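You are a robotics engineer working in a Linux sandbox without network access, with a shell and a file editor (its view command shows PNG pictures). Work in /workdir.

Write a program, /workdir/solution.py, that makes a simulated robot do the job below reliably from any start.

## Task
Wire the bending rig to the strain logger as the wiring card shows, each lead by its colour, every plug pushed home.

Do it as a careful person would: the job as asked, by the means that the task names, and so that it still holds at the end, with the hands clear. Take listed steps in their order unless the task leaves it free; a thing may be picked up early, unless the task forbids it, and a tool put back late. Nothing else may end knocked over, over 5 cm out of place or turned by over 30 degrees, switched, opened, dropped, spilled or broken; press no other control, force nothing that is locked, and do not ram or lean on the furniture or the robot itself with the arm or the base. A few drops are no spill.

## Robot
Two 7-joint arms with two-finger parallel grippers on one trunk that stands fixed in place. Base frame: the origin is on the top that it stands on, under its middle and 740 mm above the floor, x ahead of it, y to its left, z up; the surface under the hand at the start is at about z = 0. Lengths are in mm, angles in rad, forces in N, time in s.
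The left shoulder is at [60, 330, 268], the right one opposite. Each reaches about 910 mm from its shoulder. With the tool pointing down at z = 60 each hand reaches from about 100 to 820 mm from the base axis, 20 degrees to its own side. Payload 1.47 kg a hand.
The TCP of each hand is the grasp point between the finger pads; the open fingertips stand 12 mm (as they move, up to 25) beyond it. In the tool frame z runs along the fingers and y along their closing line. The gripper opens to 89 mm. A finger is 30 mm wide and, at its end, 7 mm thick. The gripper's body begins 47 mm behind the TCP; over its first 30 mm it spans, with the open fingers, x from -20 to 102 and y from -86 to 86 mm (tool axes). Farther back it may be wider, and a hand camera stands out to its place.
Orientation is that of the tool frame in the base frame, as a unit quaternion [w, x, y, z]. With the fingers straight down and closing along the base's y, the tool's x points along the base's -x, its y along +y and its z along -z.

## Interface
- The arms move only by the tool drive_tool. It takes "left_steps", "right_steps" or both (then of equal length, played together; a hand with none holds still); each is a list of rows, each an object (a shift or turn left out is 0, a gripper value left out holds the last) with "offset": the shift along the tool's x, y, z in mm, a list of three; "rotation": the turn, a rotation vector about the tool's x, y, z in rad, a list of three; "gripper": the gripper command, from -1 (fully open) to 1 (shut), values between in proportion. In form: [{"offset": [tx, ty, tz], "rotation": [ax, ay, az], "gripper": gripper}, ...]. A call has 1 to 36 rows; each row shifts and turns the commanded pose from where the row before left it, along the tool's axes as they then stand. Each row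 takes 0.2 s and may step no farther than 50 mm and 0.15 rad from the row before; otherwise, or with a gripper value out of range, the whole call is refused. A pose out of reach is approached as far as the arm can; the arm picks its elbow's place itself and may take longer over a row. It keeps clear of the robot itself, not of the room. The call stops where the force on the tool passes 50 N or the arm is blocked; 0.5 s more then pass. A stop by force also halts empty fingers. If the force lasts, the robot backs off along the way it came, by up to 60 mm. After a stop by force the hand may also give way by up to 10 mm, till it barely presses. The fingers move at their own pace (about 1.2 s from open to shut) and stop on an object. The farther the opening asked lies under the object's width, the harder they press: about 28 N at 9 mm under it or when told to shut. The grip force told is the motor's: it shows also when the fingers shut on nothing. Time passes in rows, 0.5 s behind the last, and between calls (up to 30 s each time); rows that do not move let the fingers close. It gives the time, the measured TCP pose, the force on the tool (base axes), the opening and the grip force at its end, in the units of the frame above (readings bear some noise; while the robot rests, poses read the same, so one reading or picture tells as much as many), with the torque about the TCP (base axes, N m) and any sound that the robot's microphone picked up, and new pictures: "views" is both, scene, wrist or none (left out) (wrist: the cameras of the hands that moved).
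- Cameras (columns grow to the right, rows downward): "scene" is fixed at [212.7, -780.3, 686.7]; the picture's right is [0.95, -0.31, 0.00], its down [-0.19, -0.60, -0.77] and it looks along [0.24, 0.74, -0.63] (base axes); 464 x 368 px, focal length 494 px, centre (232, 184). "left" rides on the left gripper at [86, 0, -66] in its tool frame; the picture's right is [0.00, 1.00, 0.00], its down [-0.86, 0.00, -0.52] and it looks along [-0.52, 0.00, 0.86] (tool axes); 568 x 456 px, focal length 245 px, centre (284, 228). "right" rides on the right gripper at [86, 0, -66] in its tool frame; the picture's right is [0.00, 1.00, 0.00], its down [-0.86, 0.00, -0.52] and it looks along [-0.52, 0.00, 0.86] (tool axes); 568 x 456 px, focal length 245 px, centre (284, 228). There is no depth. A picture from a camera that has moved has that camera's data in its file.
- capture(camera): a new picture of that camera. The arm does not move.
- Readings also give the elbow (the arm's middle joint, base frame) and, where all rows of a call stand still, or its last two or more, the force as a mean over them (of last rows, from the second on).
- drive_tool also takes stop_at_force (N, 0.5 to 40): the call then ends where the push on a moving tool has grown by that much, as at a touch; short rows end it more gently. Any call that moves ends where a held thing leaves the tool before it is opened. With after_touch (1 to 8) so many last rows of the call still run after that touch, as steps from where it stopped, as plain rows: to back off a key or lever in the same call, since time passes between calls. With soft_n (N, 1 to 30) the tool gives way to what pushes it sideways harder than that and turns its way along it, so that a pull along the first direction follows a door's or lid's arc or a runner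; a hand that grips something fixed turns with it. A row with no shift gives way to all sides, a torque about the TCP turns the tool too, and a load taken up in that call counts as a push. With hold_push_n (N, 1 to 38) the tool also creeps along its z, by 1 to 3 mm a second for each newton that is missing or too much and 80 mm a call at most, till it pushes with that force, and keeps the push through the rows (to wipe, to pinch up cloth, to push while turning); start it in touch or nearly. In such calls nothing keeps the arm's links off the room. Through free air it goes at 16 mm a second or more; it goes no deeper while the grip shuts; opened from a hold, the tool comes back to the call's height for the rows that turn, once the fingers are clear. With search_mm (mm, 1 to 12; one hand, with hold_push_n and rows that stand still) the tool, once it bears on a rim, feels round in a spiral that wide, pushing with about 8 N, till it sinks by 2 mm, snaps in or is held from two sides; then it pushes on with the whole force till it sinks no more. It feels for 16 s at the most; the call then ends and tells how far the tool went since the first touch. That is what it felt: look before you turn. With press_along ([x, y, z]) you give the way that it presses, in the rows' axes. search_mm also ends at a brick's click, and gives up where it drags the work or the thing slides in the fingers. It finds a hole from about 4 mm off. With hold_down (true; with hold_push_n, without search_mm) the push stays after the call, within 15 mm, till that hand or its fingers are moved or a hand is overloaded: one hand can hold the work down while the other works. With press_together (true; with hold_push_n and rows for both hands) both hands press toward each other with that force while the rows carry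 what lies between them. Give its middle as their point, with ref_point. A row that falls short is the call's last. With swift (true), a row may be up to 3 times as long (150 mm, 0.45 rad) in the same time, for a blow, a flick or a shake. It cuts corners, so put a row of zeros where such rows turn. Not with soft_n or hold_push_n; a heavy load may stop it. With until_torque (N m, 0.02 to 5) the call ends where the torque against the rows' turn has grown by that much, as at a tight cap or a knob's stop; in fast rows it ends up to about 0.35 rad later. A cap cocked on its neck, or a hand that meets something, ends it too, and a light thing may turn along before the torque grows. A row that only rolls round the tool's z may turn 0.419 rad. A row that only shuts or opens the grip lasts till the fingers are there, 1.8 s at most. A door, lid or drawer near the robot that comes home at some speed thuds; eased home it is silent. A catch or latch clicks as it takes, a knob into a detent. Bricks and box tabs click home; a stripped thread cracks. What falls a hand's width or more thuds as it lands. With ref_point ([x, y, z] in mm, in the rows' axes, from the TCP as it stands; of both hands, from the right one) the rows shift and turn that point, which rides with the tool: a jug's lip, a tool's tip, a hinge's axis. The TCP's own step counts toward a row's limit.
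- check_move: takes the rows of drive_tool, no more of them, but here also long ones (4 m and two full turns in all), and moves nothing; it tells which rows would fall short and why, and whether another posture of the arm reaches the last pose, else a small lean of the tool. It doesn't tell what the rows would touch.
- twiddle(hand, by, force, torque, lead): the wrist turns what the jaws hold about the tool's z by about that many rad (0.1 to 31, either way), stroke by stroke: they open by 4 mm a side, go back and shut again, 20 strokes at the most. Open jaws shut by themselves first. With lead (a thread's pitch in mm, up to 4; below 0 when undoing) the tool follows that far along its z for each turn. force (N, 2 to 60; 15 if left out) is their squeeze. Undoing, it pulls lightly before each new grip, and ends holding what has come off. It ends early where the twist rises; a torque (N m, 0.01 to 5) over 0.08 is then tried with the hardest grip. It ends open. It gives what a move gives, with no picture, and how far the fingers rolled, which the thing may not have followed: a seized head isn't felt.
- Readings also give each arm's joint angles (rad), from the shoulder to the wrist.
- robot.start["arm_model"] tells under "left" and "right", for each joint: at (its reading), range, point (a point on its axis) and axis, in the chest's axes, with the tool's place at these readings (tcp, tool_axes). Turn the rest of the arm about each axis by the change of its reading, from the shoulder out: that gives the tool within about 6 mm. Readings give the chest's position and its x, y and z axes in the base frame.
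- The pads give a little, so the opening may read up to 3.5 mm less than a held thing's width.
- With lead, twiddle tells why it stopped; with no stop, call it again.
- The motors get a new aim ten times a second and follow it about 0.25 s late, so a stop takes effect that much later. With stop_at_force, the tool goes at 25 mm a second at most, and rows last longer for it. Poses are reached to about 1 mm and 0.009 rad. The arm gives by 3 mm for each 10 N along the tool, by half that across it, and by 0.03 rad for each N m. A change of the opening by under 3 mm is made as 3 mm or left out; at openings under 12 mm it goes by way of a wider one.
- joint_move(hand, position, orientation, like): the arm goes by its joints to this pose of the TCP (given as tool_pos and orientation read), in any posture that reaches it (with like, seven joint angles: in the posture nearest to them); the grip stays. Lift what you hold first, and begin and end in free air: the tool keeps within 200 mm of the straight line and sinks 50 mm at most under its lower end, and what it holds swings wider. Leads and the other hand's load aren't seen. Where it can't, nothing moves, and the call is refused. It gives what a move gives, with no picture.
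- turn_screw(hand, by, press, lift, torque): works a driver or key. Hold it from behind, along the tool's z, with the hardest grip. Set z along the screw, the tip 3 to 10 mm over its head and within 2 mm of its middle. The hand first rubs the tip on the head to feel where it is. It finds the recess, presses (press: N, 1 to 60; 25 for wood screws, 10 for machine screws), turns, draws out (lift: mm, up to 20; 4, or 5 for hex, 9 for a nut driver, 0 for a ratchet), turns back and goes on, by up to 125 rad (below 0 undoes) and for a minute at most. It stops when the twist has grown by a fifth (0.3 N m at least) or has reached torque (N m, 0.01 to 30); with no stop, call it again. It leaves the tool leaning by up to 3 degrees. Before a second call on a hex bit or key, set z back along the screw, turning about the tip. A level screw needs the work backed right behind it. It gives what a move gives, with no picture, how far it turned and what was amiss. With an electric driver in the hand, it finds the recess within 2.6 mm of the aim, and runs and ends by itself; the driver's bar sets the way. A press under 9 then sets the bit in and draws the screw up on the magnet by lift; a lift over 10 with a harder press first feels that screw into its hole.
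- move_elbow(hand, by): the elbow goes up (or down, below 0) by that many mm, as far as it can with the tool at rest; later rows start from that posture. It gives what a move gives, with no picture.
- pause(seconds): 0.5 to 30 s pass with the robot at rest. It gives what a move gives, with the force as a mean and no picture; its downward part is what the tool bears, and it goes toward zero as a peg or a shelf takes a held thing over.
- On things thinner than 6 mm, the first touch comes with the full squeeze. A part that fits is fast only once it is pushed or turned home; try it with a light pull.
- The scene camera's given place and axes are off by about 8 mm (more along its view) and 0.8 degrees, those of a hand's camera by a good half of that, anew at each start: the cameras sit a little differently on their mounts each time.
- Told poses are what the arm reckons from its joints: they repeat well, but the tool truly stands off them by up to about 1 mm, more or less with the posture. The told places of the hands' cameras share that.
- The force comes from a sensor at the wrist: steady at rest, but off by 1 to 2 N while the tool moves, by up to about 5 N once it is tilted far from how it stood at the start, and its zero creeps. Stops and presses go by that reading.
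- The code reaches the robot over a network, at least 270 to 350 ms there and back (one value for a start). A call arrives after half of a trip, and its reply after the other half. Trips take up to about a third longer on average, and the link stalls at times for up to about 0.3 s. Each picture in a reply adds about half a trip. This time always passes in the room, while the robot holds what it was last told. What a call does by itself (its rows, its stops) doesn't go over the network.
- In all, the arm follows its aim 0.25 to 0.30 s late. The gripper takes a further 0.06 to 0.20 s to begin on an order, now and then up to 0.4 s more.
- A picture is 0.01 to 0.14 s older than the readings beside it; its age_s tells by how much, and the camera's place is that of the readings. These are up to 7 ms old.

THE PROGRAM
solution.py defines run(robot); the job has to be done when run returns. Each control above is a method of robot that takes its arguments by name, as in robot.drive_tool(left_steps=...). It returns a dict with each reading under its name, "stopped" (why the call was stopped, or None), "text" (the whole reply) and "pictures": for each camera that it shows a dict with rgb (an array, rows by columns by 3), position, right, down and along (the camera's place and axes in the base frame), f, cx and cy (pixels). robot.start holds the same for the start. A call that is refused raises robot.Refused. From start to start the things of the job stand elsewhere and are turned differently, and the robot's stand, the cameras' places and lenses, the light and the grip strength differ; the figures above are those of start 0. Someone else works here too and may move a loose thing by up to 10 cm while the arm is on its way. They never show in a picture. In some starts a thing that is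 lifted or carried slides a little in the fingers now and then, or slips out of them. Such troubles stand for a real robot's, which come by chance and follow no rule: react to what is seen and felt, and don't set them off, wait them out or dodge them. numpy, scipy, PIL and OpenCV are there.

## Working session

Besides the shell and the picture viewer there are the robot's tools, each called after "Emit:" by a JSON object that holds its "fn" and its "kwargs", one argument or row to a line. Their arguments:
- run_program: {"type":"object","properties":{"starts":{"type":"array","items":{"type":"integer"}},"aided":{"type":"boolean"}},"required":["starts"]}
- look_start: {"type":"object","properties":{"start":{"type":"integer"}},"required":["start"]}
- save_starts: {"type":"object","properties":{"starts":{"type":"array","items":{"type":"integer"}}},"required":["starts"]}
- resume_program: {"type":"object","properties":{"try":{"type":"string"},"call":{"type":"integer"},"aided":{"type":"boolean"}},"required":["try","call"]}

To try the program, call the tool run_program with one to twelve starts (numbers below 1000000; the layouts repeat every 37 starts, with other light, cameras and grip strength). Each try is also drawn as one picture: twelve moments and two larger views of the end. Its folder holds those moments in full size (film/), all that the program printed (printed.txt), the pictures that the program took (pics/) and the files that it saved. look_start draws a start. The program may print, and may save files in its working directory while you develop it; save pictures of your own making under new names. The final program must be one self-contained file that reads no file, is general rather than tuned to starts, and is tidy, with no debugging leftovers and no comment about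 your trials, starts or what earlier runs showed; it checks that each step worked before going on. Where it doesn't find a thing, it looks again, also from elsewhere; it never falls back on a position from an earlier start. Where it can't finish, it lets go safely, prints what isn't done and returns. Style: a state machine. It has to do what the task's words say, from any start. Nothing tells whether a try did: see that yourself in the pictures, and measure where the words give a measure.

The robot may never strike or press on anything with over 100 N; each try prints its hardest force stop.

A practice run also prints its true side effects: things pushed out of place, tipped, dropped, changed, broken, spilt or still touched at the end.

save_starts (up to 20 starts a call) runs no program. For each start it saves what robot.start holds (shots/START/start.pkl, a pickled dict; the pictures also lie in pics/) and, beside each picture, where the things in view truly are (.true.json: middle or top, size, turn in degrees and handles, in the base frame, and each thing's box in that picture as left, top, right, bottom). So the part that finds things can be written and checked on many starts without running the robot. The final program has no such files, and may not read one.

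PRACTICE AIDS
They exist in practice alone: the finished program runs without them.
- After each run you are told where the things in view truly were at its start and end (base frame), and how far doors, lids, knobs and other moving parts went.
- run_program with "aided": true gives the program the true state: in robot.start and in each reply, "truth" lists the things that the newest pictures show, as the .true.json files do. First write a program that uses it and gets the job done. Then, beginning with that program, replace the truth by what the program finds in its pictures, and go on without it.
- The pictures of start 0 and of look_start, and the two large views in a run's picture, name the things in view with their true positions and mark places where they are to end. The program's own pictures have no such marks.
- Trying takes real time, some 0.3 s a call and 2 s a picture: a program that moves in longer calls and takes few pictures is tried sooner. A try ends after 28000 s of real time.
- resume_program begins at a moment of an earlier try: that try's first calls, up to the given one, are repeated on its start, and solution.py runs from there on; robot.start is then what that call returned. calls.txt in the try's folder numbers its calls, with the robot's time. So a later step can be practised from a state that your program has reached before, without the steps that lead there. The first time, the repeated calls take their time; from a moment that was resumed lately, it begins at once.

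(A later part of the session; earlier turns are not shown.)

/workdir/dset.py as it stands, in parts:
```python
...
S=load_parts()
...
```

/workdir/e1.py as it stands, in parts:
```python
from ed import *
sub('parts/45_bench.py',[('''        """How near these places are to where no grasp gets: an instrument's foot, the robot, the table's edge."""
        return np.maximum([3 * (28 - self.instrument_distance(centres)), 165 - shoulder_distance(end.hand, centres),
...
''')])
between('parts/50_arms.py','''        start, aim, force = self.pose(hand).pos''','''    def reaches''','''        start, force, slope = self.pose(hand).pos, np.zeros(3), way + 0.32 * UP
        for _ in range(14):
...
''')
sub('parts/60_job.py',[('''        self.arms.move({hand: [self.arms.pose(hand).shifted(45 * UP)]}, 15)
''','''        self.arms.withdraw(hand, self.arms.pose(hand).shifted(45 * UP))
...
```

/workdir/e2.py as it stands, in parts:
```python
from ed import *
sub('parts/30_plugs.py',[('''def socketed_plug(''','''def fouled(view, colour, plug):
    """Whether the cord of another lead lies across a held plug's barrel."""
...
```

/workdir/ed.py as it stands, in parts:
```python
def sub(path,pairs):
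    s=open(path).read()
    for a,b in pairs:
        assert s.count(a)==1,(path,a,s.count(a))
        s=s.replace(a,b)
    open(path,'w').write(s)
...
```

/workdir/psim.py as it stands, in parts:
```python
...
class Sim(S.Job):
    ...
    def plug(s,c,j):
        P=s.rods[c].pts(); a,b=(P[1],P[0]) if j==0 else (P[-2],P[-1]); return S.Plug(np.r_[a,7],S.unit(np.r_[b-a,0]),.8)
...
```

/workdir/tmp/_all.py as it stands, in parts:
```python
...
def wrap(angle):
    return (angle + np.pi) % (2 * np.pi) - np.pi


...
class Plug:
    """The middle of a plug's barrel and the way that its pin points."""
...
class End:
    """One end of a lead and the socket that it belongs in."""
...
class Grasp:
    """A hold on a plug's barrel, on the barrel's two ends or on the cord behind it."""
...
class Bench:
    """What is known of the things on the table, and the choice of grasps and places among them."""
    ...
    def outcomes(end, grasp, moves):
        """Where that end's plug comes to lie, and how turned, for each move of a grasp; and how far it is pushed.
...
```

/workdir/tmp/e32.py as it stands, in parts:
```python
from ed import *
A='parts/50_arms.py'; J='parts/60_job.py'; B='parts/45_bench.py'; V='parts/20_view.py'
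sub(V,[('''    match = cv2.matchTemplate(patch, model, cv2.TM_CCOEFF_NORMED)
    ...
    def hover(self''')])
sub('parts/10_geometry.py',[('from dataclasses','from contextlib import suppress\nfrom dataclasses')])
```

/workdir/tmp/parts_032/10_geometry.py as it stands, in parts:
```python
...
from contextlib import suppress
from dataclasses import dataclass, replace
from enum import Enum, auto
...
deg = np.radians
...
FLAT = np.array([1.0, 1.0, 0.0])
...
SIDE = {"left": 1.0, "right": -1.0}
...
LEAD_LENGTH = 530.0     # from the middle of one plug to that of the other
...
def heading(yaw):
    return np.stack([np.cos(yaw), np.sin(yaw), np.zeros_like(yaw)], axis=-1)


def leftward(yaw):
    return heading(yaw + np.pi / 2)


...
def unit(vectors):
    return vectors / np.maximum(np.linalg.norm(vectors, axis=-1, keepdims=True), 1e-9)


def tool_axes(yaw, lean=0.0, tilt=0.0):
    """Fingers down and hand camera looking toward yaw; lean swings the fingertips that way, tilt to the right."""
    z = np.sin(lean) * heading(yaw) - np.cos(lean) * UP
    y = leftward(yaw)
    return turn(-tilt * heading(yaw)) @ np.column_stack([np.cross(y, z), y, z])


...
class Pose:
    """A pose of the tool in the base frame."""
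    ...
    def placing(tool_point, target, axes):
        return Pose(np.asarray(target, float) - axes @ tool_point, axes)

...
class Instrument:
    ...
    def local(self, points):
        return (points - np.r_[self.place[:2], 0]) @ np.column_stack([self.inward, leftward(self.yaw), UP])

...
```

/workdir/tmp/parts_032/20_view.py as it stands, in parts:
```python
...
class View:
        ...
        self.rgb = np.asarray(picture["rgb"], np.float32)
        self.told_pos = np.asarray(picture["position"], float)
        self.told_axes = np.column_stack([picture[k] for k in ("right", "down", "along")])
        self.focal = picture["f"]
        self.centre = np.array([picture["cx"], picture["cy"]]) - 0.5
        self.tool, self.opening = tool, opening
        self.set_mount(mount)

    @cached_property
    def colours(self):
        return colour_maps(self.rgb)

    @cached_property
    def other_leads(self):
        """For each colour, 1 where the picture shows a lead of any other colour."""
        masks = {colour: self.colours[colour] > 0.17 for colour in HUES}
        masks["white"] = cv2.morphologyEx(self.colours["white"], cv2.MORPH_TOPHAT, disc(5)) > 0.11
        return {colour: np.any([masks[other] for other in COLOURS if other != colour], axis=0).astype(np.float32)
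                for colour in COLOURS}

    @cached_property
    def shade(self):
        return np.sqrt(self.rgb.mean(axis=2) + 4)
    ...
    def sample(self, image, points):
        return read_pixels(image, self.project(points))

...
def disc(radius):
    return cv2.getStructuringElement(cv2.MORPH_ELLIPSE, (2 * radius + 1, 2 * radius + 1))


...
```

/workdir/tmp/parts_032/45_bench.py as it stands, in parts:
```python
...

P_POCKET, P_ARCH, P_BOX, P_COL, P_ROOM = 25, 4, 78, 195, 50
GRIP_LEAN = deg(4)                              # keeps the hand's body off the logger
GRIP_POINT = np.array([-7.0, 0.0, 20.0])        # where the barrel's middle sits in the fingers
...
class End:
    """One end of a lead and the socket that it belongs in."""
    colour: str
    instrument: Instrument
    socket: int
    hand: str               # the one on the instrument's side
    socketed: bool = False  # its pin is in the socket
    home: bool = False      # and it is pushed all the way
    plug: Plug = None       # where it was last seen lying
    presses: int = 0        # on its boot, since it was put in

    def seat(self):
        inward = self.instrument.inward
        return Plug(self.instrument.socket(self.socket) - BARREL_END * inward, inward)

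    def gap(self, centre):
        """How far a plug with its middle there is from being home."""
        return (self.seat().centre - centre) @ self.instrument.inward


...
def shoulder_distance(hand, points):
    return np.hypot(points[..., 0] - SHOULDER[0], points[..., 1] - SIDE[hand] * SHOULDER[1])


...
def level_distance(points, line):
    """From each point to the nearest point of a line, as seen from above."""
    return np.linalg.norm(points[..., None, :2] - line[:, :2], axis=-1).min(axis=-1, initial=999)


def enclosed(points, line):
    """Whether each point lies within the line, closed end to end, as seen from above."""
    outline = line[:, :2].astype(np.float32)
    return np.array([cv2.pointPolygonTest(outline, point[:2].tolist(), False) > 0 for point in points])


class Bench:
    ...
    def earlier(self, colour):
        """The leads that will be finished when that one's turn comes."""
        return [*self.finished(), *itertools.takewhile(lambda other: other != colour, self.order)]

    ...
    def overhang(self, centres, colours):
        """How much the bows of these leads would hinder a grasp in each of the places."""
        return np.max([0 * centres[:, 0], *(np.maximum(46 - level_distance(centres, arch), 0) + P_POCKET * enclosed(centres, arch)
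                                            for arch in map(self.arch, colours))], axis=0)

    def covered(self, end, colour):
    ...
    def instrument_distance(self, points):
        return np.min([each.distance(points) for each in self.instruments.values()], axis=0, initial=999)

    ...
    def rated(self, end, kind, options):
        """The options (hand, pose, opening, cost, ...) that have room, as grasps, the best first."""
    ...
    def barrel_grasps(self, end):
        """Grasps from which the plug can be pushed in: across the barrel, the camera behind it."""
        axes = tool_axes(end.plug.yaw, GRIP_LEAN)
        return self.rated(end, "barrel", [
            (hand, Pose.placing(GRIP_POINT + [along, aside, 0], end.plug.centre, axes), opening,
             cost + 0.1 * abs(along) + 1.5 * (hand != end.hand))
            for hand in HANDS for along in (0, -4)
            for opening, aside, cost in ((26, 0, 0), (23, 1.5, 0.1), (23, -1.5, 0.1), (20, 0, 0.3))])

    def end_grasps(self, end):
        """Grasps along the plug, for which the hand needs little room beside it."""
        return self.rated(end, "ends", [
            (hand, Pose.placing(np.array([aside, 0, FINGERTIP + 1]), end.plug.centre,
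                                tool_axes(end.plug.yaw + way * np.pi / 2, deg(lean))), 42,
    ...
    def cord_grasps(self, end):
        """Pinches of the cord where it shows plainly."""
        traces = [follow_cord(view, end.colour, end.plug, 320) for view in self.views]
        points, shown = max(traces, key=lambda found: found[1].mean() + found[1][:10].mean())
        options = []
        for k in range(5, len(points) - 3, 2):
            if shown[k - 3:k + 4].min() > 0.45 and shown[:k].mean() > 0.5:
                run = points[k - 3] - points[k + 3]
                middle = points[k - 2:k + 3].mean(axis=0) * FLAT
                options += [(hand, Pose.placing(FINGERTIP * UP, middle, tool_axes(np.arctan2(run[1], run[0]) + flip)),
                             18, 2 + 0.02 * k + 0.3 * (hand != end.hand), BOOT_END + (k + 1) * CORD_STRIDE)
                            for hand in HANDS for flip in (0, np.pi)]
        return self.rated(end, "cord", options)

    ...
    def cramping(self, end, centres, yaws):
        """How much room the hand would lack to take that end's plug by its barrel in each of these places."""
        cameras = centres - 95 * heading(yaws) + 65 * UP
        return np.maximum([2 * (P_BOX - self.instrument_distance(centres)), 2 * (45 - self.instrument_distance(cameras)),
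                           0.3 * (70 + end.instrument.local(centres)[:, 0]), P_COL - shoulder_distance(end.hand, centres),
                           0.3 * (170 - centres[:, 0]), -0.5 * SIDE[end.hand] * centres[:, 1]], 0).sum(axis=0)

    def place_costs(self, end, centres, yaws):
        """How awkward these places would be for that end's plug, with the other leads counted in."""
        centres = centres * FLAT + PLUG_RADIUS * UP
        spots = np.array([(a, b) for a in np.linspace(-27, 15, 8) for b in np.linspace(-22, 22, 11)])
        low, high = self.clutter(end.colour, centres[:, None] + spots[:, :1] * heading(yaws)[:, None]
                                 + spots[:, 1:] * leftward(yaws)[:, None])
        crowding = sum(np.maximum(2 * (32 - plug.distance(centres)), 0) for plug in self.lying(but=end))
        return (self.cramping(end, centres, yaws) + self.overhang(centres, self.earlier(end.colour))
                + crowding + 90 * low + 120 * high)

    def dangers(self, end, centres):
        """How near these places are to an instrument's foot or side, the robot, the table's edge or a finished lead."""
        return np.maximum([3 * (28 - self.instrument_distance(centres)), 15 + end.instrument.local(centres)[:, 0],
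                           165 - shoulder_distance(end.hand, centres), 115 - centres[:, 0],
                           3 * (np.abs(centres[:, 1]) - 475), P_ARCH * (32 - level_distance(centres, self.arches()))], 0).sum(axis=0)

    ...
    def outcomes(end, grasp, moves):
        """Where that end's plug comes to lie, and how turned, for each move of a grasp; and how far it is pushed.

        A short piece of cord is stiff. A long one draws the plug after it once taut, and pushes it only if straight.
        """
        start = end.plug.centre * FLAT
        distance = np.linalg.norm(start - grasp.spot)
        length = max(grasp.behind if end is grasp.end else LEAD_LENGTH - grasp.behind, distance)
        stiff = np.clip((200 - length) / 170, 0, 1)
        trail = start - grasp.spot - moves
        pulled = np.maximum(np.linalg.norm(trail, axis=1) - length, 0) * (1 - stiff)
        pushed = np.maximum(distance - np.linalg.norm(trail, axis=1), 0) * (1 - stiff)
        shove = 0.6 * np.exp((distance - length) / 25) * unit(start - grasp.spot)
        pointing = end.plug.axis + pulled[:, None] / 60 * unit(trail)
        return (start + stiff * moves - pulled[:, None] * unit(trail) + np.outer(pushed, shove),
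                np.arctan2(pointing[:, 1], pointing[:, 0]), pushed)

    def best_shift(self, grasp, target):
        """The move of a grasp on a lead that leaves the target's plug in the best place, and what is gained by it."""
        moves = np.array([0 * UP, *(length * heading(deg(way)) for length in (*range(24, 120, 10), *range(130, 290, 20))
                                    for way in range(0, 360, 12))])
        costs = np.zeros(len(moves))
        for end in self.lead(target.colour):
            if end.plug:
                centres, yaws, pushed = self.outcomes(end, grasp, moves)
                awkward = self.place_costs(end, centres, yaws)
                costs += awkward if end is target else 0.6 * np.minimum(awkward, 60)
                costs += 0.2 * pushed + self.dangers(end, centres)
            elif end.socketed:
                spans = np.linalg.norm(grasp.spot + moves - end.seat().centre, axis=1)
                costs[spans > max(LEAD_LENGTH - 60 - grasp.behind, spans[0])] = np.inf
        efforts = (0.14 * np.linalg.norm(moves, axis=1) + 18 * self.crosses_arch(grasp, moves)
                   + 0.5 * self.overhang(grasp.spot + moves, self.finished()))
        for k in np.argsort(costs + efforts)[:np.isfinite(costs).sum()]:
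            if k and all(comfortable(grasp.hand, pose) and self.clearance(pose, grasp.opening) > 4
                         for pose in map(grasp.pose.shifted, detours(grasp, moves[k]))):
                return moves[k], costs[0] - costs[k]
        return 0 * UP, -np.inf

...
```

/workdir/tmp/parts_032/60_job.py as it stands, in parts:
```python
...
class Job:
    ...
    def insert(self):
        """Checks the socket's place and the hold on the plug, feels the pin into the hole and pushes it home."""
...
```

```bash
cd /workdir && cat t_det2.py && cat dset.py && cat psim.py && cat summ.py sh2.py ed.py && ls runs/032_start50 && ls runs/032_start50/pix | wc -l
```

```text
import os; os.environ['OMP_NUM_THREADS']=os.environ['OPENBLAS_NUM_THREADS']='1'
from dset import *
import collections
from multiprocessing import Pool
W={'green':(0,1),'red':(1,0),'yellow':(2,3),'blue':(3,2),'white':(4,5),'orange':(5,4)}
def one(r):
    cv2.setNumThreads(1); I=insts(r); seen=collections.defaultdict(dict); out=[]
    for l in open(r+'/out.txt'):
        m=re.match(r'\[(\d+) \d+\] seen (\w+) (.*)',l)
        if m: seen[int(m[1])][m[2]]=eval(m[3])
    K=list(seen)
    for n,k in enumerate(K):
        if n%2 and all(p and p[3]>=66 for ps in seen[k].values() for p in ps): continue
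        solids=[c for i in I for c in i.corners()]+[S.End(c,i,s,'').seat().corners() for c in W if len(seen[k].get(c,[]))<2 for i,s in zip(I,W[c])]
        for d in views(r,ks=range(k-13,k+1)):
            if d['tag']!='survey' or n and d['k']<=K[n-1]: continue
            v=d['view']
            for c in seen[k]:
                good=[p for p in seen[k][c] if p and p[3]>=66]; sure=len(good)==len(seen[k][c])
                if not sure: good+=[p for j in K[max(n-4,0):n+6] for p in seen[j].get(c,[]) if p and p[3]>=66]
                for f in S.lying_plugs(v,c,solids,v.pos,380):
                    if f.score<.4: continue
                    back=S.follow_cord(v,c,S.Plug(f.along(4),-f.axis),60)[1].mean()
                    out.append(dict(r=r[9:],k=d['k'],c=c,p=f.centre[:2],s=f.score,back=back,sure=sure,true=any(np.hypot(*(f.centre[:2]-p[:2]))<14 for p in good),px=v.project(f.centre),file=d['file'],
                      burnt=(v.sample(v.rgb,f.centre+np.outer([-13,13],S.leftward(f.yaw))).min(-1)>245).mean()))
    return out
if __name__=='__main__':
    O=sum(Pool(2).map(one,sorted(glob.glob('runs/%s_*'%sys.argv[1])),1),[]); pickle.dump(O,open('tmp/det2.pkl','wb'))
import pickle,glob,re,sys,cv2,numpy as np,json
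import glob as _g
def load_parts(names=None):
    G={'__name__':'sol'}
    import types
    m=types.ModuleType('sol'); sys.modules['sol']=m
    src=''.join(open(f).read() for f in sorted(_g.glob('/workdir/parts/[0-9]*.py')))
    m.__dict__['trace']=lambda *a:None
    open('/workdir/tmp/_all.py','w').write(src)
    exec(compile(src,'/workdir/tmp/_all.py','exec'),m.__dict__); return m
S=load_parts()
from scipy.spatial.transform import Rotation
def log(run):
    L=[];f=open(run+'/log.pkl','rb')
    while True:
        try: L.append(pickle.load(f))
        except EOFError: break
    return L
def pose(r,h):
    w,x,y,z=r[h+'_orientation']; return S.Pose(np.array(r[h+'_tool_pos'],float),Rotation.from_quat([x,y,z,w]).as_matrix())
def views(run,mounts=None,ks=None):
    "list of dict(k,hand,view,truth,tag)"
    L=log(run); tags={}
    for l in open(run+'/out.txt'):
        m=re.match(r'\[(\d+) \d+\] PIC (.*?)( left| right|$)',l)
        if m: tags[int(m[1])]=m[2]
    if mounts is None:
        try: mounts=pickle.load(open(run+'/cal.pkl','rb'))[0]
        except Exception: mounts={h:np.zeros(6) for h in S.HANDS}
    out=[];rd={}
    for k,(n,kw,r) in enumerate(L):
        rd.update(r)
        for c,p in (r.get('pictures') or {}).items():
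            if c=='scene' or ks is not None and k not in ks: continue
            f=sorted(glob.glob(run+'/pix/*_%s.png'%c),key=lambda s:int(s.split('/')[-1].split('_')[0]))[p['idx']]
            p=dict(p,rgb=cv2.imread(f)[...,::-1])
            out.append(dict(k=k,hand=c,view=S.View(p,pose(rd,c),rd[c+'_finger_gap'],mounts[c]),truth=r.get('truth'),tag=tags.get(k,''),file=f))
    return out
def insts(run):
    pl=pickle.load(open(run+'/cal.pkl','rb'))[1]
    return [S.Instrument('rig',pl['left']),S.Instrument('logger',pl['right'])]
RUNS=['/workdir/runs/010_start%d'%i for i in (1,2,3,5,6,7,12,13,16,19,24,26)]
np.set_printoptions(precision=1,suppress=True,linewidth=200)
# planner-only simulation on made-up layouts.  psim.py N [verbose seeds...]
import os; os.environ['OMP_NUM_THREADS']=os.environ['OPENBLAS_NUM_THREADS']='1'
from dset import *
from rod import Rod
from top import COL,canvas,px
from scipy.spatial import cKDTree
import collections
W={'green':(0,1),'red':(1,0),'yellow':(2,3),'blue':(3,2),'white':(4,5),'orange':(5,4)}
T=pickle.load(open('tmp/layouts.pkl','rb'))
def known(s):
    r=sorted(glob.glob('runs/0[12][079]_start%d/cal.pkl'%s))
    if not r: return None
    leads={}
    for t in T[s]:
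        if 'lead' in t['name']:
            a,b=np.array(t['corners'][0]),np.array(t['corners'][2]); leads[t['name'].split()[0]]=(a,b)
    return insts(r[-1][:-8]),leads
def layout(seed):
    if seed<27 and known(seed): return known(seed)
    if seed>=1000:
        I,L=known([13,23][seed%2]); g=np.random.default_rng(seed)
        return I,{c:(a+(d:=np.r_[0,g.normal(0,12),0]),b+d) for c,(a,b) in L.items()}
    g=np.random.default_rng(seed)
    while True:
        d=np.array([g.choice([g.uniform(-30,25),g.uniform(-105,-30)]),g.uniform(-100,100)])
        I=[S.Instrument(k,np.r_[np.array([458,y])+d+g.normal(0,[17,6]),np.radians(g.normal(0,5))]) for k,y in(('rig',158),('logger',-160))]
        if I[0].distance(I[1].point([0,60,120],151,30)).min()<2: continue
        leads={}
        for c,x in (('yellow',402),('white',370),('green',335),('blue',300),('orange',245),('red',210)):
            for _ in range(200):
                m=np.r_[x+d[0]*(1 if x>250 else .7)+g.normal(0,28),d[1]+g.uniform(-125,125),7]; u=S.heading(np.radians(90+g.normal(0,7)))
                P=m+np.outer(np.linspace(-293,293,60),u)
                if min(i.distance(P).min() for i in I)<24 or min(S.shoulder_distance(h,P).min() for h in S.HANDS)<88 or P[:,0].min()<90: continue
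                if all(S.level_distance(P,np.linspace(a-.1*(b-a),b+.1*(b-a),60)).min()>17 for a,b in leads.values()): leads[c]=(m-240*u,m+240*u); break
        if len(leads)==6: return I,leads
class R: Refused=KeyError
class Sim(S.Job):
    def __init__(s,seed):
        r=R(); r.start={}; super().__init__(r); s.g=np.random.default_rng(seed); I,leads=layout(seed); b=s.bench; s.I=I; s.seed=seed
        b.instruments=dict(zip(S.HANDS,I)); b.ends=[S.End(c,b.instruments[h],k,h) for c in W for h,k in zip(S.HANDS,W[c])]
        s.rods={c:Rod(*sorted(leads[c],key=lambda p:-p[1]),s.g) for c in W}; s.done={}; s.c=collections.Counter(); s.frames=[]
        b.other_leads=s.other; b.views=[None]; S.follow_cord=s.follow
    def plug(s,c,j):
        P=s.rods[c].pts(); a,b=(P[1],P[0]) if j==0 else (P[-2],P[-1]); return S.Plug(np.r_[a,7],S.unit(np.r_[b-a,0]),.8)
    def dense(s,P,step=2):
        d=np.r_[0,np.cumsum(np.linalg.norm(np.diff(P,axis=0),axis=1))]; t=np.arange(0,d[-1],step); return np.array([np.interp(t,d,x) for x in P.T]).T
    def follow(s,view,colour,plug,length):
        P=s.rods[colour].pts()
        if np.linalg.norm(P[0]-plug.centre[:2])>100: P=P[::-1]
        P=s.dense(P[1:],6)[5:5+int(length/6)]; return np.c_[P,np.full(len(P),3)],np.ones(len(P))*.8
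    def other(s,colour,points):
        a,b=s.trees[colour]; return (a.query(points,distance_upper_bound=8)[0]<6.5)|(b.query(points,distance_upper_bound=10)[0]<9)
    def survey(s):
        cords={c:s.done[c] if c in s.done else np.c_[(P:=s.dense(s.rods[c].pts())),np.full(len(P),3)] for c in W}
        s.trees={c:(cKDTree(np.concatenate([cords[o] for o in W if o!=c])),cKDTree(np.concatenate([[[0,0,999]]]+[s.plug(o,j).along(np.arange(-12,13,4)) for o in W if o!=c and o not in s.done for j in (0,1)]))) for c in W}
        for e in s.open_ends(): e.plug=s.plug(e.colour,e.hand=='right')
        return S.State.CHOOSE if s.open_ends() else None
    def inspect(s): return None
    def first_in_reach(s,gs): return next((g for g in gs[:8] if g.cost<4.5+s.setbacks[g.end.colour]),None)
    def frame(s,txt):
        if not V: return
        im=canvas(s.I,'%d %s'%(s.seed,txt))
        for c in W:
            P=s.done[c] if c in s.done else s.rods[c].pts()
            cv2.polylines(im,[np.array([px(p) for p in P])],False,COL[c],1)
            if c not in s.done:
                for a,b in (P[[0,2]],P[[-1,-3]]): cv2.line(im,px(a),px(b),COL[c],3)
        s.frames.append(im); return im
    def push(s,P):
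        Q=np.c_[P,np.full(len(P),7)]; f=lambda q:np.minimum(s.bench.instrument_distance(q),np.minimum(*[S.shoulder_distance(h,q) for h in S.HANDS])-66)
        d=f(Q)
        for j in np.flatnonzero((d<4)&(d>-30)): yield j,S.unit(np.array([f(Q[j]+[1,0,0]),f(Q[j]+[0,1,0])])-d[j]),4-d[j]
    def arch_in(s,g):
        if not s.done: return 0
        q=g.pose.to_tool(np.concatenate(list(s.done.values()))); return int(((abs(q[:,0])<17)&(abs(q[:,1])<g.opening/2+2)).any())
    def shift(s):
        g=s.chosen[0]; s.count_shift(); mv=s.bench.best_shift(g,s.awkward)[0]; s.c['shift']+=1; s.c[g.kind]+=1; s.c['dirtyshift']+=s.arch_in(g); s.c['late']+=bool(s.done)
        im=s.frame('%s %s'%(s.awkward.colour,s.awkward.hand))
        if V: cv2.arrowedLine(im,px(g.spot),px(g.spot+mv),(255,0,255),1)
        if s.arch_in(g): s.note_miss(g); return S.State.SURVEY
        s.rods[g.end.colour].drag(g.spot,mv+s.g.normal(0,2,3),s.push); return S.State.SURVEY
    def pick(s):
        c=s.bench.order[0]; s.shifts.clear(); s.c['pocket']+=any(S.enclosed(g.end.plug.centre[None],A)[0] for g in s.chosen for A in s.done.values()); s.c['near']+=any(S.level_distance(g.end.plug.centre,A)<30 for g in s.chosen for A in s.done.values()); s.frame('pick '+c)
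        s.c['cross']+=sum(cKDTree(s.dense(s.rods[o].pts())).query(s.dense(s.rods[c].pts()))[0].min()<2 for o in W if o!=c and o not in s.done)
        if len(s.chosen)<2 and not s.rods[c].pin:
            s.c['single']+=1; g=s.chosen[0]; e=g.end; s.c['dirty']+=s.arch_in(g); r=s.rods[c]
            r.drag(e.plug.centre,e.seat().centre-e.plug.centre,s.push,S.wrap(e.seat().yaw-e.plug.yaw)); j=1 if e.hand=='left' else 27; r.pin=j,r.pts()[j]
            e.socketed=e.home=True; e.plug=None; return S.State.SURVEY
        s.c['dirty']+=sum(s.arch_in(g) for g in s.chosen); s.c['costly']+=sum(g.cost>2.5 for g in s.chosen)
        if s.bench.seated(): s.c['under']+=int(S.level_distance(np.array([p.centre for p in s.bench.seated()]),s.dense(s.rods[c].pts())).min()<25)
        A=s.dense(s.bench.arch(c)); t=np.linspace(0,1,len(A)); A[:,:2]+=np.outer(np.sin(np.pi*t)**2,s.g.normal(0,9,2))+np.outer(np.sin(2*np.pi*t)*np.sin(np.pi*t),s.g.normal(0,6,2)); A[:,2]=4+36*np.clip(np.cos(np.pi*t)**2*1.15,0,1)
        s.done[c]=A
        for e in s.bench.lead(c): e.socketed=e.home=True; e.plug=None
        return S.State.SURVEY
    def go(s):
        st=S.State.SURVEY
        while st: st=getattr(s,st.name.lower())()
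        s.c['undone']=6-len(s.done); s.frame('end'); return s.seed,+s.c
V=False
for kv in os.environ.get('P','').split(): setattr(S,'P_'+kv.split('=')[0],float(kv.split('=')[1]))
def one(seed): return Sim(seed).go()
if __name__=='__main__':
    if sys.argv[1]=='v':
        from mont import mont
        V=True; F=[]
        if os.environ.get('T'): S.trace=lambda *a:print(*[round(float(v),1) if isinstance(v,float) else v for v in a])
        for a in sys.argv[2:]: j=Sim(int(a)); print(j.go()); F+=j.frames[-int(os.environ.get('E',99)):]
        mont(F[-int(os.environ.get('L',32)):],4,'tmp/m.png',1)
    else:
        import multiprocessing as mp
        Rs=mp.Pool(2).map(one,[*range(int(sys.argv[1])),*range(1000,1000+int(sys.argv[2]))],1); tot=sum((c for _,c in Rs),collections.Counter()); print(dict(tot))
        for k in ('undone','single','dirty','costly','under','dirtyshift','pocket','near'): print(k,[s for s,c in Rs if c[k]])
        print('many',[(s,c['shift']) for s,c in Rs if c['shift']>13])
import sys,re,glob,collections
for r in sorted(glob.glob('runs/%s_start*'%sys.argv[1]),key=lambda s:int(s.split('start')[1])):
    L=open(r+'/out.txt').read().split('\n'); c=collections.Counter(); F=[]; last=0
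    for l in L:
        m=re.search(r'STATE (\w+)',l)
        if m and m[1] in('SHIFT','PICK','PUT_DOWN','PRESS_HOME','INSPECT','SURVEY','HOIST','UNPLUG','RECOVER'): c[m[1][:5].lower()]+=1
        for k in('SNAG','LOST','REFUSED','judge','elbow','heard pop','thud','passed its limit','CRASH','left the tool','blocked','search False'):
            if k in l: c[k.split()[-1]]+=1
        m=re.search(r'step \S+ \[\s*(\S+)',l)
        if m: last=max(last,-float(m[1]))
        if 'INSERTED' in l: F.append('%d%s'%(last,'' if 'True' in l else '!')); last=0
    print(r[5:],[l for l in L if 'END real' in l][-1:],' '.join('%s=%d'%x for x in c.items()),'| F',' '.join(F))
# compact story of a run: shifts and picks with plug places before/after
import sys,re
seen={}; pend=None
def show(c): return re.sub(r', \d+\)',')',seen.get(c,'')).replace(' ','')
for l in open('runs/'+sys.argv[1]+'/out.txt'):
    if not l.startswith('['): continue
    k=l[1:].split()[0]; t=l.split('] ',1)[1].strip(); t=re.sub(' +',' ',t)
    m=re.match(r'seen (\w+) (.*)',t)
    if m: seen[m[1]]=m[2]
    if t.startswith('lead '):
        if pend: print('->',show(pend)); pend=None
        lead=t.split()[1]
    if t.startswith('shift options'): tgt=t.split()[2:4]
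    if t.startswith('down'): d=t.split()
    if t.startswith('shift by'):
        v=[round(float(x)) for x in re.search(r'\[(.*?)\]',t)[1].split()[:2]]
        print(k,lead[0].upper(),'sh',tgt[0],tgt[1][0],'via',d[3],d[2][0],d[5],v,show(tgt[0]),end=' '); pend=tgt[0]
    if t.startswith('down') and d[3]=='barrel': print(k,'PICK',d[1],d[2][0],d[5],show(d[1]))
    if re.match('CAUGHT|HOOKED|SNAG|LOST|INTERR|STATE PUT|STATE HOIST|FAULT|UNPLUGGED|INSERTED.*False|PRESSED|judge',t): print(' !!',k,t[:80],end=' ' if pend else '\n')
def sub(path,pairs):
    s=open(path).read()
    for a,b in pairs:
        assert s.count(a)==1,(path,a,s.count(a))
        s=s.replace(a,b)
    open(path,'w').write(s)
def between(path,a,b,new):
    s=open(path).read(); i=s.index(a); j=s.index(b,i+1) if b else len(s)
    open(path,'w').write(s[:i]+new+s[j:])
cal.pkl
calls.txt
film
film.png
log.pkl
out.txt
pics
pix
printed.txt
solution.py
348
```

```bash
cd /workdir && python3 sh2.py 032_start50 | cut -c1-170 | head -150
```

```text
 !! 0 FAULT plan [None, None, None, None, None, None]
73 Y sh yellow l via ends l 1.05 [-47, 81] [(302,108,93),(337,-417,-87)] -> [(256,190,95),(331,-331,-83)]
98 Y sh yellow r via ends r 1.36 [-46, -143] [(256,190,95),(331,-331,-83)] -> [(263,52,94),(287,-472,-83)]
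132 Y sh green l via ends l 1.0 [4, 34] [(243,130,89),(232,-396,-91)] -> [(247,163,88),(233,-362,-91)]
158 PICK yellow l 3.85 [(263,51,94),(287,-474,-84)]
164 PICK yellow r 0.0 [(263,51,94),(287,-474,-84)]
221 B sh blue r via ends r 2.23 [7, 23] [(220,215,87),(215,-312,-90)] -> [(222,237,86),(224,-289,-89)]
241 B sh blue l via cord l 2.26 [65, 200] [(222,237,86),(224,-289,-89)] -> [(219,407,144),(223,-87,-94)]
266 B sh blue r via cord l 3.46 [10, 94] [(219,407,144),(223,-87,-94)] -> [(199,483,158),(223,6,-93)]
291 W sh white l via ends l 1.0 [-31, 14] [(285,242,87),(260,-287,-93)] -> [(252,255,94),(262,-271,-93)]
317 PICK white r 0.1 [(252,255,94),(262,-271,-93)]
323 PICK white l 0.88 [(252,255,94),(262,-271,-93)]
375 O sh orange r via ends l 1.27 [127, 141] [(171,156,91),(153,-370,-90)] -> [(189,170,84),(158,-356,-94)]
401 O sh orange r via ends r 2.22 [56, -62] [(189,170,84),(158,-356,-94)] -> [(194,106,81),(216,-419,-92)]
426 O sh orange l via ends l 1.64 [-23, -25] [(194,106,81),(216,-419,-92)] -> [(167,81,85),(213,-440,-93)]
453 O sh orange r via ends r 1.0 [24, 0] [(167,81,85),(213,-440,-93)] -> [(167,79,89),(234,-442,-84)]
485 O sh red r via ends l 2.02 [82, 18] [(166,348,94),(118,-167,-112)] -> [(248,364,89),(125,-145,-106)]
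514 PICK orange l 0.05 [(166,79,89),(235,-443,-83)]
520 PICK orange r 0.0 [(166,79,89),(235,-443,-83)]
573 G sh green l via ends r 1.3 [2, 24] [(248,160,83),(235,-362,-84)] -> [(248,160,84),(236,-341,-61)]
599 G sh green l via cord l 3.28 [-84, 0] [(248,160,84),(236,-341,-61)] -> [(244,97,16),(211,-354,-91)]
623 G sh green l via cord l 2.14 [-63, 13] [(244,97,16),(211,-354,-91)] -> [(179,117,19),(218,-314,-99)]
648 G sh green r via ends r 1.36 [-12, -113] [(179,117,19),(218,-314,-99)] -> [(184,87,81),(206,-428,-97)]
690 G sh green r via ends r 3.3 [24, 0] [(184,87,81),(206,-427,-97)] -> [(184,86,80),(230,-427,-93)]
719 PICK green l 0.0 [(184,86,80),(230,-427,-93)]
725 PICK green r 0.0 [(184,86,80),(230,-427,-93)]
779 B sh blue r via cord l 3.24 [68, 49] [(199,484,151),(215,0,-99)] -> [(211,486,173),(235,65,-115)]
805 B sh blue r via ends l 1.0 [19, -14] [(211,486,173),(235,65,-115)] -> [(231,475,174),(236,65,-115)]
839 PICK blue l 0.0 [(231,475,175),(235,65,-115)]
 !! 844 STATE HOIST
871 B sh blue r via cord r 2.26 [7, -64] [(254,429,65),(256,0,-41)] -> [(237,384,74),(274,-57,-25)]
896 B sh blue l via ends l 4.2 [-5, 44] [(237,384,74),(274,-57,-25)] -> [(231,426,76),(270,-58,-34)]
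918 PICK blue r 0.0 [(231,426,76),(270,-58,-34)]
942 PICK red r 0.1 [(253,367,83),(116,-130,-126)]
948 PICK red l 0.0 [(253,367,83),(116,-130,-126)]
1009 B sh blue l via ends l 1.27 [-27, 47] [(216,426,56),(266,-62,-39)] -> [(189,472,55),(239,-32,-59)]
1034 B sh blue l via ends l 1.02 [19, -14] [(189,472,55),(239,-32,-59)] -> [(209,459,48),(238,-34,-55)]
1058 B sh blue l via ends l 1.13 [24, 0] [(209,459,48),(238,-34,-55)] -> [(233,458,42),(238,-34,-55)]
1081 B sh blue l via ends l 1.23 [-19, 14] [(233,458,42),(238,-34,-55)] -> [(215,471,46),(238,-31,-59)]
1103 B sh blue r via ends r 4.17 [-114, 0] [(215,471,46),(238,-31,-59)] -> [(212,460,48),None]
1130 B sh blue l via ends l 1.23 [-19, 14] [(212,460,48),None] -> [(195,475,43),None]
1156 B sh blue l via ends l 1.03 [19, -14] [(195,475,43),None] -> [(216,461,37),None]
1183 B sh blue l via ends l 1.03 [24, -5] [(216,461,37),None] -> [(241,456,34),None]
1210 B sh blue l via ends l 1.19 [-19, 14] [(241,456,34),None] -> [(223,471,35),None]
1236 B sh blue l via ends l 1.03 [7, -23] [(223,471,35),None] -> [(232,448,34),(119,-49,-81)]
```

```bash
cd /workdir && (nohup python3 t_det2.py 032 > tmp/det2.log 2>&1 &) ; sleep 3; python3 sh2.py 032_start38 | cut -c1-150 | tail -48; echo; python3 sh2.py 032_start45 | cut -c1-150 | tail -32
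```

```text
363 B sh blue r via cord r 2.1 [32, -55] [(276,188,99),(319,-328,-109)] -> [(284,130,98),(357,-386,-104)]
 !! 377 FAULT ul
381 PICK blue l 0.0 [(284,130,98),(357,-386,-104)]
 !! 402 INSERTED blue left False [-3.7 0.2 -3.4]
 !! 417 PRESSED blue left True 20.38
 !! 433 UNPLUGGED blue left 14.0
 !! 433 STATE HOIST
455 G sh green r via cord r 2.58 [105, -76] [(250,356,87),(179,-133,-118)] -> [(304,276,103),(212,-124,-169)]
484 G sh green l via cord l 2.3 [-102, 22] [(304,276,103),(212,-124,-169)] -> [(273,281,52),(207,-133,-151)]
506 G sh green l via cord l 2.18 [43, -9] [(273,281,52),(207,-133,-151)] -> [(281,285,88),(206,-133,-154)]
527 G sh green l via cord l 2.62 [-190, 0] [(281,285,88),(206,-133,-154)] -> [(237,227,42),(192,-190,-106)]
549 G sh green l via cord l 2.26 [33, 7] [(237,227,42),(192,-190,-106)] -> [(264,240,41),(192,-195,-103)]
572 G sh green l via ends r 1.0 [181, -201] [(264,240,41),(192,-195,-103)] -> [(231,107,102),(370,-393,-85)]
611 G sh green l via ends l 4.06 [-19, 14] [(231,107,102),(370,-393,-85)] -> [(213,119,104),(366,-376,-79)]
638 R sh red r via ends l 1.36 [127, 141] [(186,211,87),(148,-314,-95)] -> [(318,354,79),(175,-152,-105)]
 !! 660 FAULT hl
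664 PICK red l 0.05 [(318,354,79),(175,-152,-105)]
 !! 669 STATE HOIST
695 R sh red l via ends r 1.0 [77, -238] [(296,414,79),(188,11,-154)] -> [(351,267,71),(263,-232,-139)]
720 PICK red r 0.05 [(351,267,71),(263,-232,-139)]
726 PICK red l 0.59 [(351,267,71),(263,-232,-139)]
 !! 737 FAULT dropped right
 !! 737 SNAG [array([ 0. , -0.3, -0.9]), array([ 0.2, -0.5, -0.2])] [array([371.4, -73.6
 !! 738 LOST right red 0.0
 !! 740 STATE HOIST
781 O sh blue r via ends r 1.4 [-77, -34] [(287,450,81),(283,-8,-141)] -> [(295,430,89),(208,-43,-138)]
814 PICK orange r 2.5 [(238,403,93),(238,-121,-101)]
820 PICK orange l 0.0 [(238,403,93),(238,-121,-101)]
 !! 830 STATE PUT_DOWN
878 O sh yellow l via ends l 2.64 [-17, 51] [(235,-28,72),(295,-432,-141)] -> [(217,22,75),(296,-435,-134)]
898 O sh orange r via cord r 2.3 [-8, 74] [(290,-191,-53)] -> [(265,-137,-69)]
919 O sh orange r via cord r 2.1 [-5, 44] [(265,-137,-69)] -> [(256,-97,-71)]
941 O sh orange r via ends r 1.46 [-2, 24] [(256,-97,-71)] -> [(255,-72,-69)]
958 PICK orange r 0.0 [(255,-72,-69)]
994 Y sh yellow l via cord l 2.1 [-22, 38] [(198,26,102),(295,-438,-140)] -> [(200,58,73),(309,-443,-87)]
1014 Y sh yellow l via cord l 2.1 [68, 49] [(200,58,73),(309,-443,-87)] -> [(246,113,105),(318,-405,-61)]
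1032 PICK yellow l 0.39 [(246,113,105),(318,-405,-61)]
1038 PICK yellow r 0.0 [(246,113,105),(318,-405,-61)]
 !! 1048 STATE PUT_DOWN
1082 PICK yellow l 1.04 [(374,245,60)]
 !! 1096 INSERTED yellow left False [ 0.2 0. -0.1]
 !! 1104 judge yellow left 2 []
1119 Y sh green l via ends r 1.41 [-83, -257] [(456,268,24),(344,-190,-81)] -> [None,(257,-440,-92)]
1144 PICK yellow l 0.0 [(413,250,54)]
 !! 1164 INSERTED yellow left False [-1.6 -0.1 -8.8]
 !! 1175 PRESSED yellow left True 9.21
1194 PICK green r 0.36 [None,(258,-439,-92)]
 !! 1199 STATE HOIST

440 PICK blue l 1.99 [(275,154,65),(354,-282,-57)]
466 B sh blue l via ends l 1.11 [-24, 0] [(275,154,65),(354,-282,-57)] -> [(250,156,74),(356,-285,-46)]
490 PICK blue l 0.95 [(250,156,74),(356,-285,-46)]
496 PICK blue r 0.0 [(250,156,74),(356,-285,-46)]
 !! 552 UNPLUGGED blue left 14.1
 !! 552 STATE PUT_DOWN
586 B sh green r via ends r 1.06 [-92, -67] [(312,473,71),(279,-34,-110)] -> [(333,381,66),(186,-102,-124)]
609 PICK blue l 0.5 [(344,148,51)]
 !! 629 INSERTED blue left False [-5.2 -0.1 -2.6]
 !! 644 PRESSED blue left True 23.32
680 R sh red l via cord l 2.18 [-49, 22] [(296,311,82),(207,-207,-101)] -> [(264,331,68),(210,-188,-101)]
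 !! 702 FAULT hl
706 PICK red l 0.0 [(264,331,68),(210,-188,-101)]
 !! 711 STATE HOIST
740 PICK red r 0.1 [(292,454,80),(148,2,-111)]
746 PICK red l 0.0 [(292,454,80),(148,2,-111)]
801 PICK yellow l 0.0 [(196,-8,-171),(333,-310,-129)]
807 PICK yellow r 0.0 [(196,-8,-171),(333,-310,-129)]
867 W sh white r via ends r 1.74 [-17, -29] [(459,423,70),(253,-64,-123)] -> [(446,390,71),(236,-90,-118)]
922 W sh white r via ends r 1.3 [-7, -23] [(279,-30,49),(236,-90,-118)] -> [(274,-45,46),(228,-113,-118)]
971 PICK white r 0.0 [(271,-47,48),(229,-113,-116)]
 !! 976 STATE HOIST
1008 G sh green r via ends r 2.12 [-16, -18] [(331,379,60),(238,-65,-151)] -> [(332,378,64),(225,-89,-140)]
1032 PICK green l 0.0 [(332,378,64),(225,-89,-140)]
1038 PICK green r 0.0 [(332,378,64),(225,-89,-140)]
 !! 1062 INSERTED green left False [-4.7 0.9 -3.6]
 !! 1091 PRESSED green left True 15.7
1118 O sh white l via ends l 1.13 [-37, 64] [(266,-74,152),(305,-421,-69)] -> [(227,-5,154),(301,-430,-91)]
1141 PICK orange r 0.0 [None,(246,-211,-108)]
 !! 1146 STATE HOIST
1172 O sh orange r via ends r 1.21 [-19, -14] [(168,-21,159),(251,-445,-43)] -> [(167,-23,159),(230,-460,-45)]
1195 O sh orange r via ends r 1.0 [-24, -5] [(167,-23,159),(230,-460,-45)] 
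```

```bash
cd /workdir && cat > tmp/e33.py <<'EOF'
from ed import *
B='parts/45_bench.py'; J='parts/60_job.py'; P='parts/30_plugs.py'; V='parts/20_view.py'; A='parts/50_arms.py'
sub('parts/10_geometry.py',[("import dataclass, replace","import dataclass, field, replace")])
sub(B,[
("P_POCKET, P_ARCH, P_BOX, P_COL, P_ROOM = 25, 4, 78, 195, 50\n",""),
("""    presses: int = 0        # on its boot, since it was put in
""","""    presses: int = 0        # on its boot, since it was put in
    bad_places: list = field(default_factory=list)  # where it could not be taken
"""),
("""        return np.max([0 * centres[:, 0], *(np.maximum(46 - level_distance(centres, arch), 0) + P_POCKET * enclosed(centres, arch)
                                            for arch in map(self.arch, colours))], axis=0)
""","""        hindrances = [46 - np.minimum(level_distance(centres, arch), 46) + 25 * enclosed(centres, arch)
                      for arch in map(self.arch, colours)]
        return np.max([np.zeros(len(centres)), *hindrances], axis=0)
"""),
("P_ROOM)","50)"),
("""        return np.maximum([2 * (P_BOX - self.instrument_distance(centres)), 2 * (45 - self.instrument_distance(cameras)),
                           0.3 * (70 + end.instrument.local(centres)[:, 0]), P_COL - shoulder_distance(end.hand, centres),
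                           0.3 * (170 - centres[:, 0]), -0.5 * SIDE[end.hand] * centres[:, 1]], 0).sum(axis=0)
""","""        return np.maximum([2 * (78 - self.instrument_distance(centres)), 2 * (45 - self.instrument_distance(cameras)),
                           195 - shoulder_distance(end.hand, centres), 135 - shoulder_distance(end.hand, cameras),
                           0.3 * (70 + end.instrument.local(centres)[:, 0]), 0.3 * (170 - centres[:, 0]),
                           -0.5 * SIDE[end.hand] * centres[:, 1]], 0).sum(axis=0)
"""),
("P_ARCH * (32","4 * (32"),
("""        return (self.cramping(end, centres, yaws) + self.overhang(centres, self.earlier(end.colour))
                + crowding + 90 * low + 120 * high)
""","""        failures = sum(np.linalg.norm(centres - place, axis=1) < 35 for place in end.bad_places)
        glare = end.colour == "white" and np.max([view.sample(view.glare, centres) for view in self.views], axis=0)
        return (self.cramping(end, centres, yaws) + self.overhang(centres, self.earlier(end.colour))
                + crowding + 90 * low + 120 * high + 8 * failures + 20 * glare)
"""),
('''the camera behind it."""
        axes = tool_axes(end.plug.yaw, GRIP_LEAN)
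        return self.rated(end, "barrel", [
            (hand, Pose.placing(GRIP_POINT + [along, aside, 0], end.plug.centre, axes), opening,
             cost + 0.1 * abs(along) + 1.5 * (hand != end.hand))
            for hand in HANDS for along in (0, -4)
            for opening, aside, cost in ((26, 0, 0), (23, 1.5, 0.1), (23, -1.5, 0.1), (20, 0, 0.3))])
''','''the camera behind it.

        Fingers that stand a little askew turn the plug straight as they shut.
        """
        return self.rated(end, "barrel", [
            (hand, Pose.placing(GRIP_POINT + [along, aside, 0], end.plug.centre,
                                tool_axes(end.plug.yaw + deg(askew), GRIP_LEAN)),
             opening, cost + 0.1 * abs(along) + 1.5 * (hand != end.hand))
            for hand in HANDS for along in (0, -4)
            for opening, aside, askew, cost in ((26, 0, 0, 0), (23, 1.5, 0, 0.1), (23, -1.5, 0, 0.1), (20, 0, 0, 0.3),
                                                (30, 0, 14, 1.3), (30, 0, -14, 1.3))])
'''),
("2 + 0.02 * k","2 + 0.03 * k"),
("""        A short piece of cord is stiff. A long one draws the plug after it once taut, and pushes it only if straight.
        \"\"\"
        start = end.plug.centre * FLAT
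        distance = np.linalg.norm(start - grasp.spot)
        length = max(grasp.behind if end is grasp.end else LEAD_LENGTH - grasp.behind, distance)
        stiff = np.clip((200 - length) / 170, 0, 1)
        trail = start - grasp.spot - moves
        pulled = np.maximum(np.linalg.norm(trail, axis=1) - length, 0) * (1 - stiff)
        pushed = np.maximum(distance - np.linalg.norm(trail, axis=1), 0) * (1 - stiff)
        shove = 0.6 * np.exp((distance - length) / 25) * unit(start - grasp.spot)
        pointing = end.plug.axis + pulled[:, None] / 60 * unit(trail)
        return (start + stiff * moves - pulled[:, None] * unit(trail) + np.outer(pushed, shove),
                np.arctan2(pointing[:, 1], pointing[:, 0]), pushed)
""","""        A short piece of cord is stiff, and the plug only swings back a little from a move across it.
        A long one draws the plug after it once taut, and pushes it only if straight.
        \"\"\"
        span = end.plug.centre * FLAT - grasp.spot
        distance, bearing = np.linalg.norm(span), np.arctan2(span[1], span[0])
        length = max(grasp.behind if end is grasp.end else LEAD_LENGTH - grasp.behind, distance)
        trail = span - moves
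        pushed = np.maximum(distance - np.linalg.norm(trail, axis=1), 0) * min(length / 200, 1)
        if length < 170:
            give = max(1.3 * (length - 70), 0)
            lag = -np.clip(moves @ leftward(bearing), -give, give) / max(length, 70)
            return (grasp.spot + moves + distance * heading(bearing + lag), end.plug.yaw + 1.25 * lag,
                    pushed + 40 * np.abs(lag))
        pulled = np.maximum(np.linalg.norm(trail, axis=1, keepdims=True) - length, 0) * unit(trail)
        shoved = np.outer(0.6 * np.exp((distance - length) / 25) * pushed, heading(bearing))
        pointing = end.plug.axis + pulled / 60
        return grasp.spot + span - pulled + shoved, np.arctan2(pointing[:, 1], pointing[:, 0]), pushed
"""),
("and how far it is pushed.\n","and how unsure that is.\n"),
("centres, yaws, pushed = self.outcomes","centres, yaws, doubt = self.outcomes"),
("0.2 * pushed + self.dangers","0.2 * doubt + self.dangers"),
])
sub(V,[("""    @cached_property
    def shade(self):""","""    @cached_property
    def glare(self):
        \"\"\"1 where the table is so bright that nothing white would show on it.\"\"\"
        return cv2.morphologyEx((self.rgb.min(axis=2) > 240).astype(np.float32), cv2.MORPH_OPEN, disc(12))

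    @cached_property
    def shade(self):""")])
EOF
python3 - <<'EOF'
import sys; sys.path.insert(0,'/workdir')
exec(open('/workdir/tmp/e33.py').read())
EOF
grep -n "P_[A-Z]*\b" parts/45_bench.py | grep -v GRIP; cat tmp/det2.log
```

```text
(no output)
```

```bash
cd /workdir && cat > t_out.py <<'EOF'
# outcome model against logged shifts
from dset import *
rows=[]
for f in sorted(glob.glob('runs/02[6-9]_*/out.txt')+glob.glob('runs/03*_*/out.txt')):
    seen={}; pend=None; per=0.03 if int(f[5:8])>32 else 0.02
    for l in open(f):
        if not l.startswith('[') or '] ' not in l: continue
        t=re.sub(' +',' ',l.split('] ',1)[1].strip())
        m=re.match(r'seen (\w+) (.*)',t)
        if m: seen[m[1]]=eval(m[2])
        if t.startswith('down'): d=t.split()
        if t.startswith('CAUGHT'): pend=None
        if t.startswith('shift by'):
            v,p=[np.array(x.split(),float) for x in re.findall(r'\[(.*?)\]',t)]; pend=(d[1],d[3],v,p,seen[d[1]])
        if t.startswith('lead ') and pend:
            c,kind,v,p,before=pend; pend=None
            if len(before)==2 and all(before) and all(seen[c]) and len(seen[c])==2:
                j=int(np.argmin([np.hypot(*(p[:2]-b[:2])) for b in before]))
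                for i in (0,1): rows.append((f[5:20],kind,i==j,v,p,before[i],seen[c][i],np.hypot(*(p[:2]-before[j][:2]))))
import collections; E=collections.defaultdict(list)
for r,kind,own,v,p,b,a,behind in rows:
    e=S.End('red',None,0,'left',plug=S.Plug(np.r_[b[:2],7.],S.heading(np.radians(b[2]))))
    g=S.Grasp(e if own else None,kind,'left',S.Pose(p,S.tool_axes(0.)),18,0,behind if kind=='cord' else 0)
    c,y,_=S.Bench.outcomes(e,g,v[None]); err=np.hypot(*(c[0,:2]-a[:2])); ey=np.degrees(S.wrap(y[0]-np.radians(a[2])))
    E[kind,own,kind=='cord' and own and min(int(behind//45),4)].append((err,abs(ey)))
    if kind=='cord' and own and behind>130 and len(sys.argv)>1: print(r,round(behind),v[:2],b[:3],a[:3],c[0,:2],round(np.degrees(y[0])))
for k in sorted(E): print(k,len(E[k]),np.median(E[k],0),np.percentile(E[k],85,0))
EOF
python3 t_out.py v
```

```text
026_start1/out. 156 [ 228.4 -101.7] (146, -319, -95) (273, -349, -166) [ 275.9 -372.3] -146
026_start13/out 228 [-24.  228.7] (154, -366, -89) (126, -140, -88) [ 133.2 -137. ] -86
026_start13/out 240 [47.  81.4] (110, -216, -88) (108, -127, -99) [ 124.4 -131.3] -95
026_start3/out. 168 [-22.  -38.1] (290, -230, -96) (277, -270, -92) [ 285.  -269.4] -89
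026_start8/out. 180 [-111.5   23.7] (430, -246, -61) (355, -201, -40) [ 375.8 -186.9] -53
027_start13/out 134 [ 43.7 -31.7] (249, -351, -83) (258, -380, -99) [ 250.8 -377.7] -106
027_start19/out 134 [210.1  93.5] (140, 244, 96) (303, 329, 126) [274.6 306.9] 140
027_start22/out 157 [-150.    0.] (372, -206, -88) (336, -59, 8) [ 316.3 -148.2] -36
027_start23/out 192 [-100.4  111.5] (200, -182, -95) (187, -56, -57) [166.5 -63.8] -81
029_start370002 133 [ 169.9 -123.4] (172, -311, -93) (244, -385, -152) [ 264.4 -411.2] -137
029_start50/out 205 [121.4  88.2] (153, -371, -90) (189, -257, -112) [ 195.  -267.7] -104
029_start50/out 179 [-169.9  123.4] (189, -257, -112) (129, -141, -49) [ 156.7 -148.5] -87
029_start50/out 131 [  40.2 -123.6] (108, 233, 156) (199, 162, 111) [206.  161.8] 113
029_start50/out 154 [-170.    0.] (199, 162, 111) (322, 460, -99) [135.1 174.2] 60
029_start555006 239 [-166.3   35.3] (384, -290, -72) (327, -181, -28) [ 311.5 -205.3] -57
029_start74025/ 193 [76.  55.3] (357, -95, -86) (374, -35, -100) [371.6 -34.9] -95
032_start38/out 200 [105.2 -76.4] (179, -133, -118) (212, -124, -169) [ 202.5 -121.8] -129
032_start38/out 215 [-190.    0.] (281, 285, 88) (237, 227, 42) [241.8 237. ] 69
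032_start40/out 240 [-113.8  126.3] (362, -219, -90) (318, -73, -67) [308.9 -78.4] -75
032_start40/out 178 [  3.6 -33.8] (182, -4, -134) (169, -16, -153) [174.6 -13.1] -134
032_start40/out 193 [111.5 -23.7] (51, 56, 144) (136, -12, 162) [126.8  -3. ] 143
032_start44/out 203 [-62.6 -13.3] (266, 162, 84) (270, 141, 71) [261.  142.5] 82
032_start45/out 230 [ 71.1 218.7] (305, -202, -71) (415, 260, 53) [352.5  20.5] -96
032_start45/out 211 [-59.9 -43.5] (333, -255, -102) (354, -282, -57) [ 334.2 -258.2] -102
032_start47/out 251 [-155.3  -69.1] (291, 261, 111) (312, -96, -15) [270.9 191. ] 91
032_start49/out 229 [-130.    0.] (307, -444, -87) (297, -432, -58) [ 304.6 -437.1] -85
032_start49/out 144 [-58.7 180.7] (368, -42, 23) (215, -7, -64) [297.9  44.4] -25
032_start50/out 202 [ 9.8 93.5] (219, 407, 144) (199, 483, 158) [210.  458.8] 144
032_start50/out 198 [68.  49.4] (199, 484, 151) (211, 486, 173) [199.8 483.3] 151
032_start555006 239 [-166.3   35.3] (384, -291, -72) (325, -186, -30) [ 311.5 -206.3] -57
032_start555006 133 [ 29.4 -32.7] (292, -397, -87) (301, -426, -100) [ 292.5 -426.7] -103
('cord', False, False) 91 [16.2  5. ] [39.3 25.5]
('cord', True, 1) 39 [8.7 6.6] [20.7 28.3]
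('cord', True, 2) 26 [25.9 11.9] [54.8 41. ]
('cord', True, 3) 7 [28.7 37.6] [122.   55.9]
('cord', True, 4) 19 [12.9 22.2] [29.5 41.6]
('ends', False, False) 324 [6.3 2.4] [15.8  7. ]
('ends', True, False) 324 [2. 2.] [4. 9.]
```

```bash
cd /workdir && python3 - <<'EOF'
from ed import *
sub('parts/45_bench.py',[("if length < 170:","if end is grasp.end:"),("give = max(1.3 * (length - 70), 0)","give = np.clip(1.3 * (length - 70), 0, 120)")])
EOF
python3 t_out.py
```

```text
('cord', False, False) 91 [16.2  5. ] [39.3 25.5]
('cord', True, 1) 39 [8.7 6.6] [20.7 28.3]
('cord', True, 2) 26 [25.9 11.9] [54.8 41. ]
('cord', True, 3) 7 [23.5 19.6] [122.   55.9]
('cord', True, 4) 19 [19.1  8. ] [47.2 20.1]
('ends', False, False) 324 [6.3 2.4] [15.8  7. ]
('ends', True, False) 324 [2. 2.] [4. 9.]
```

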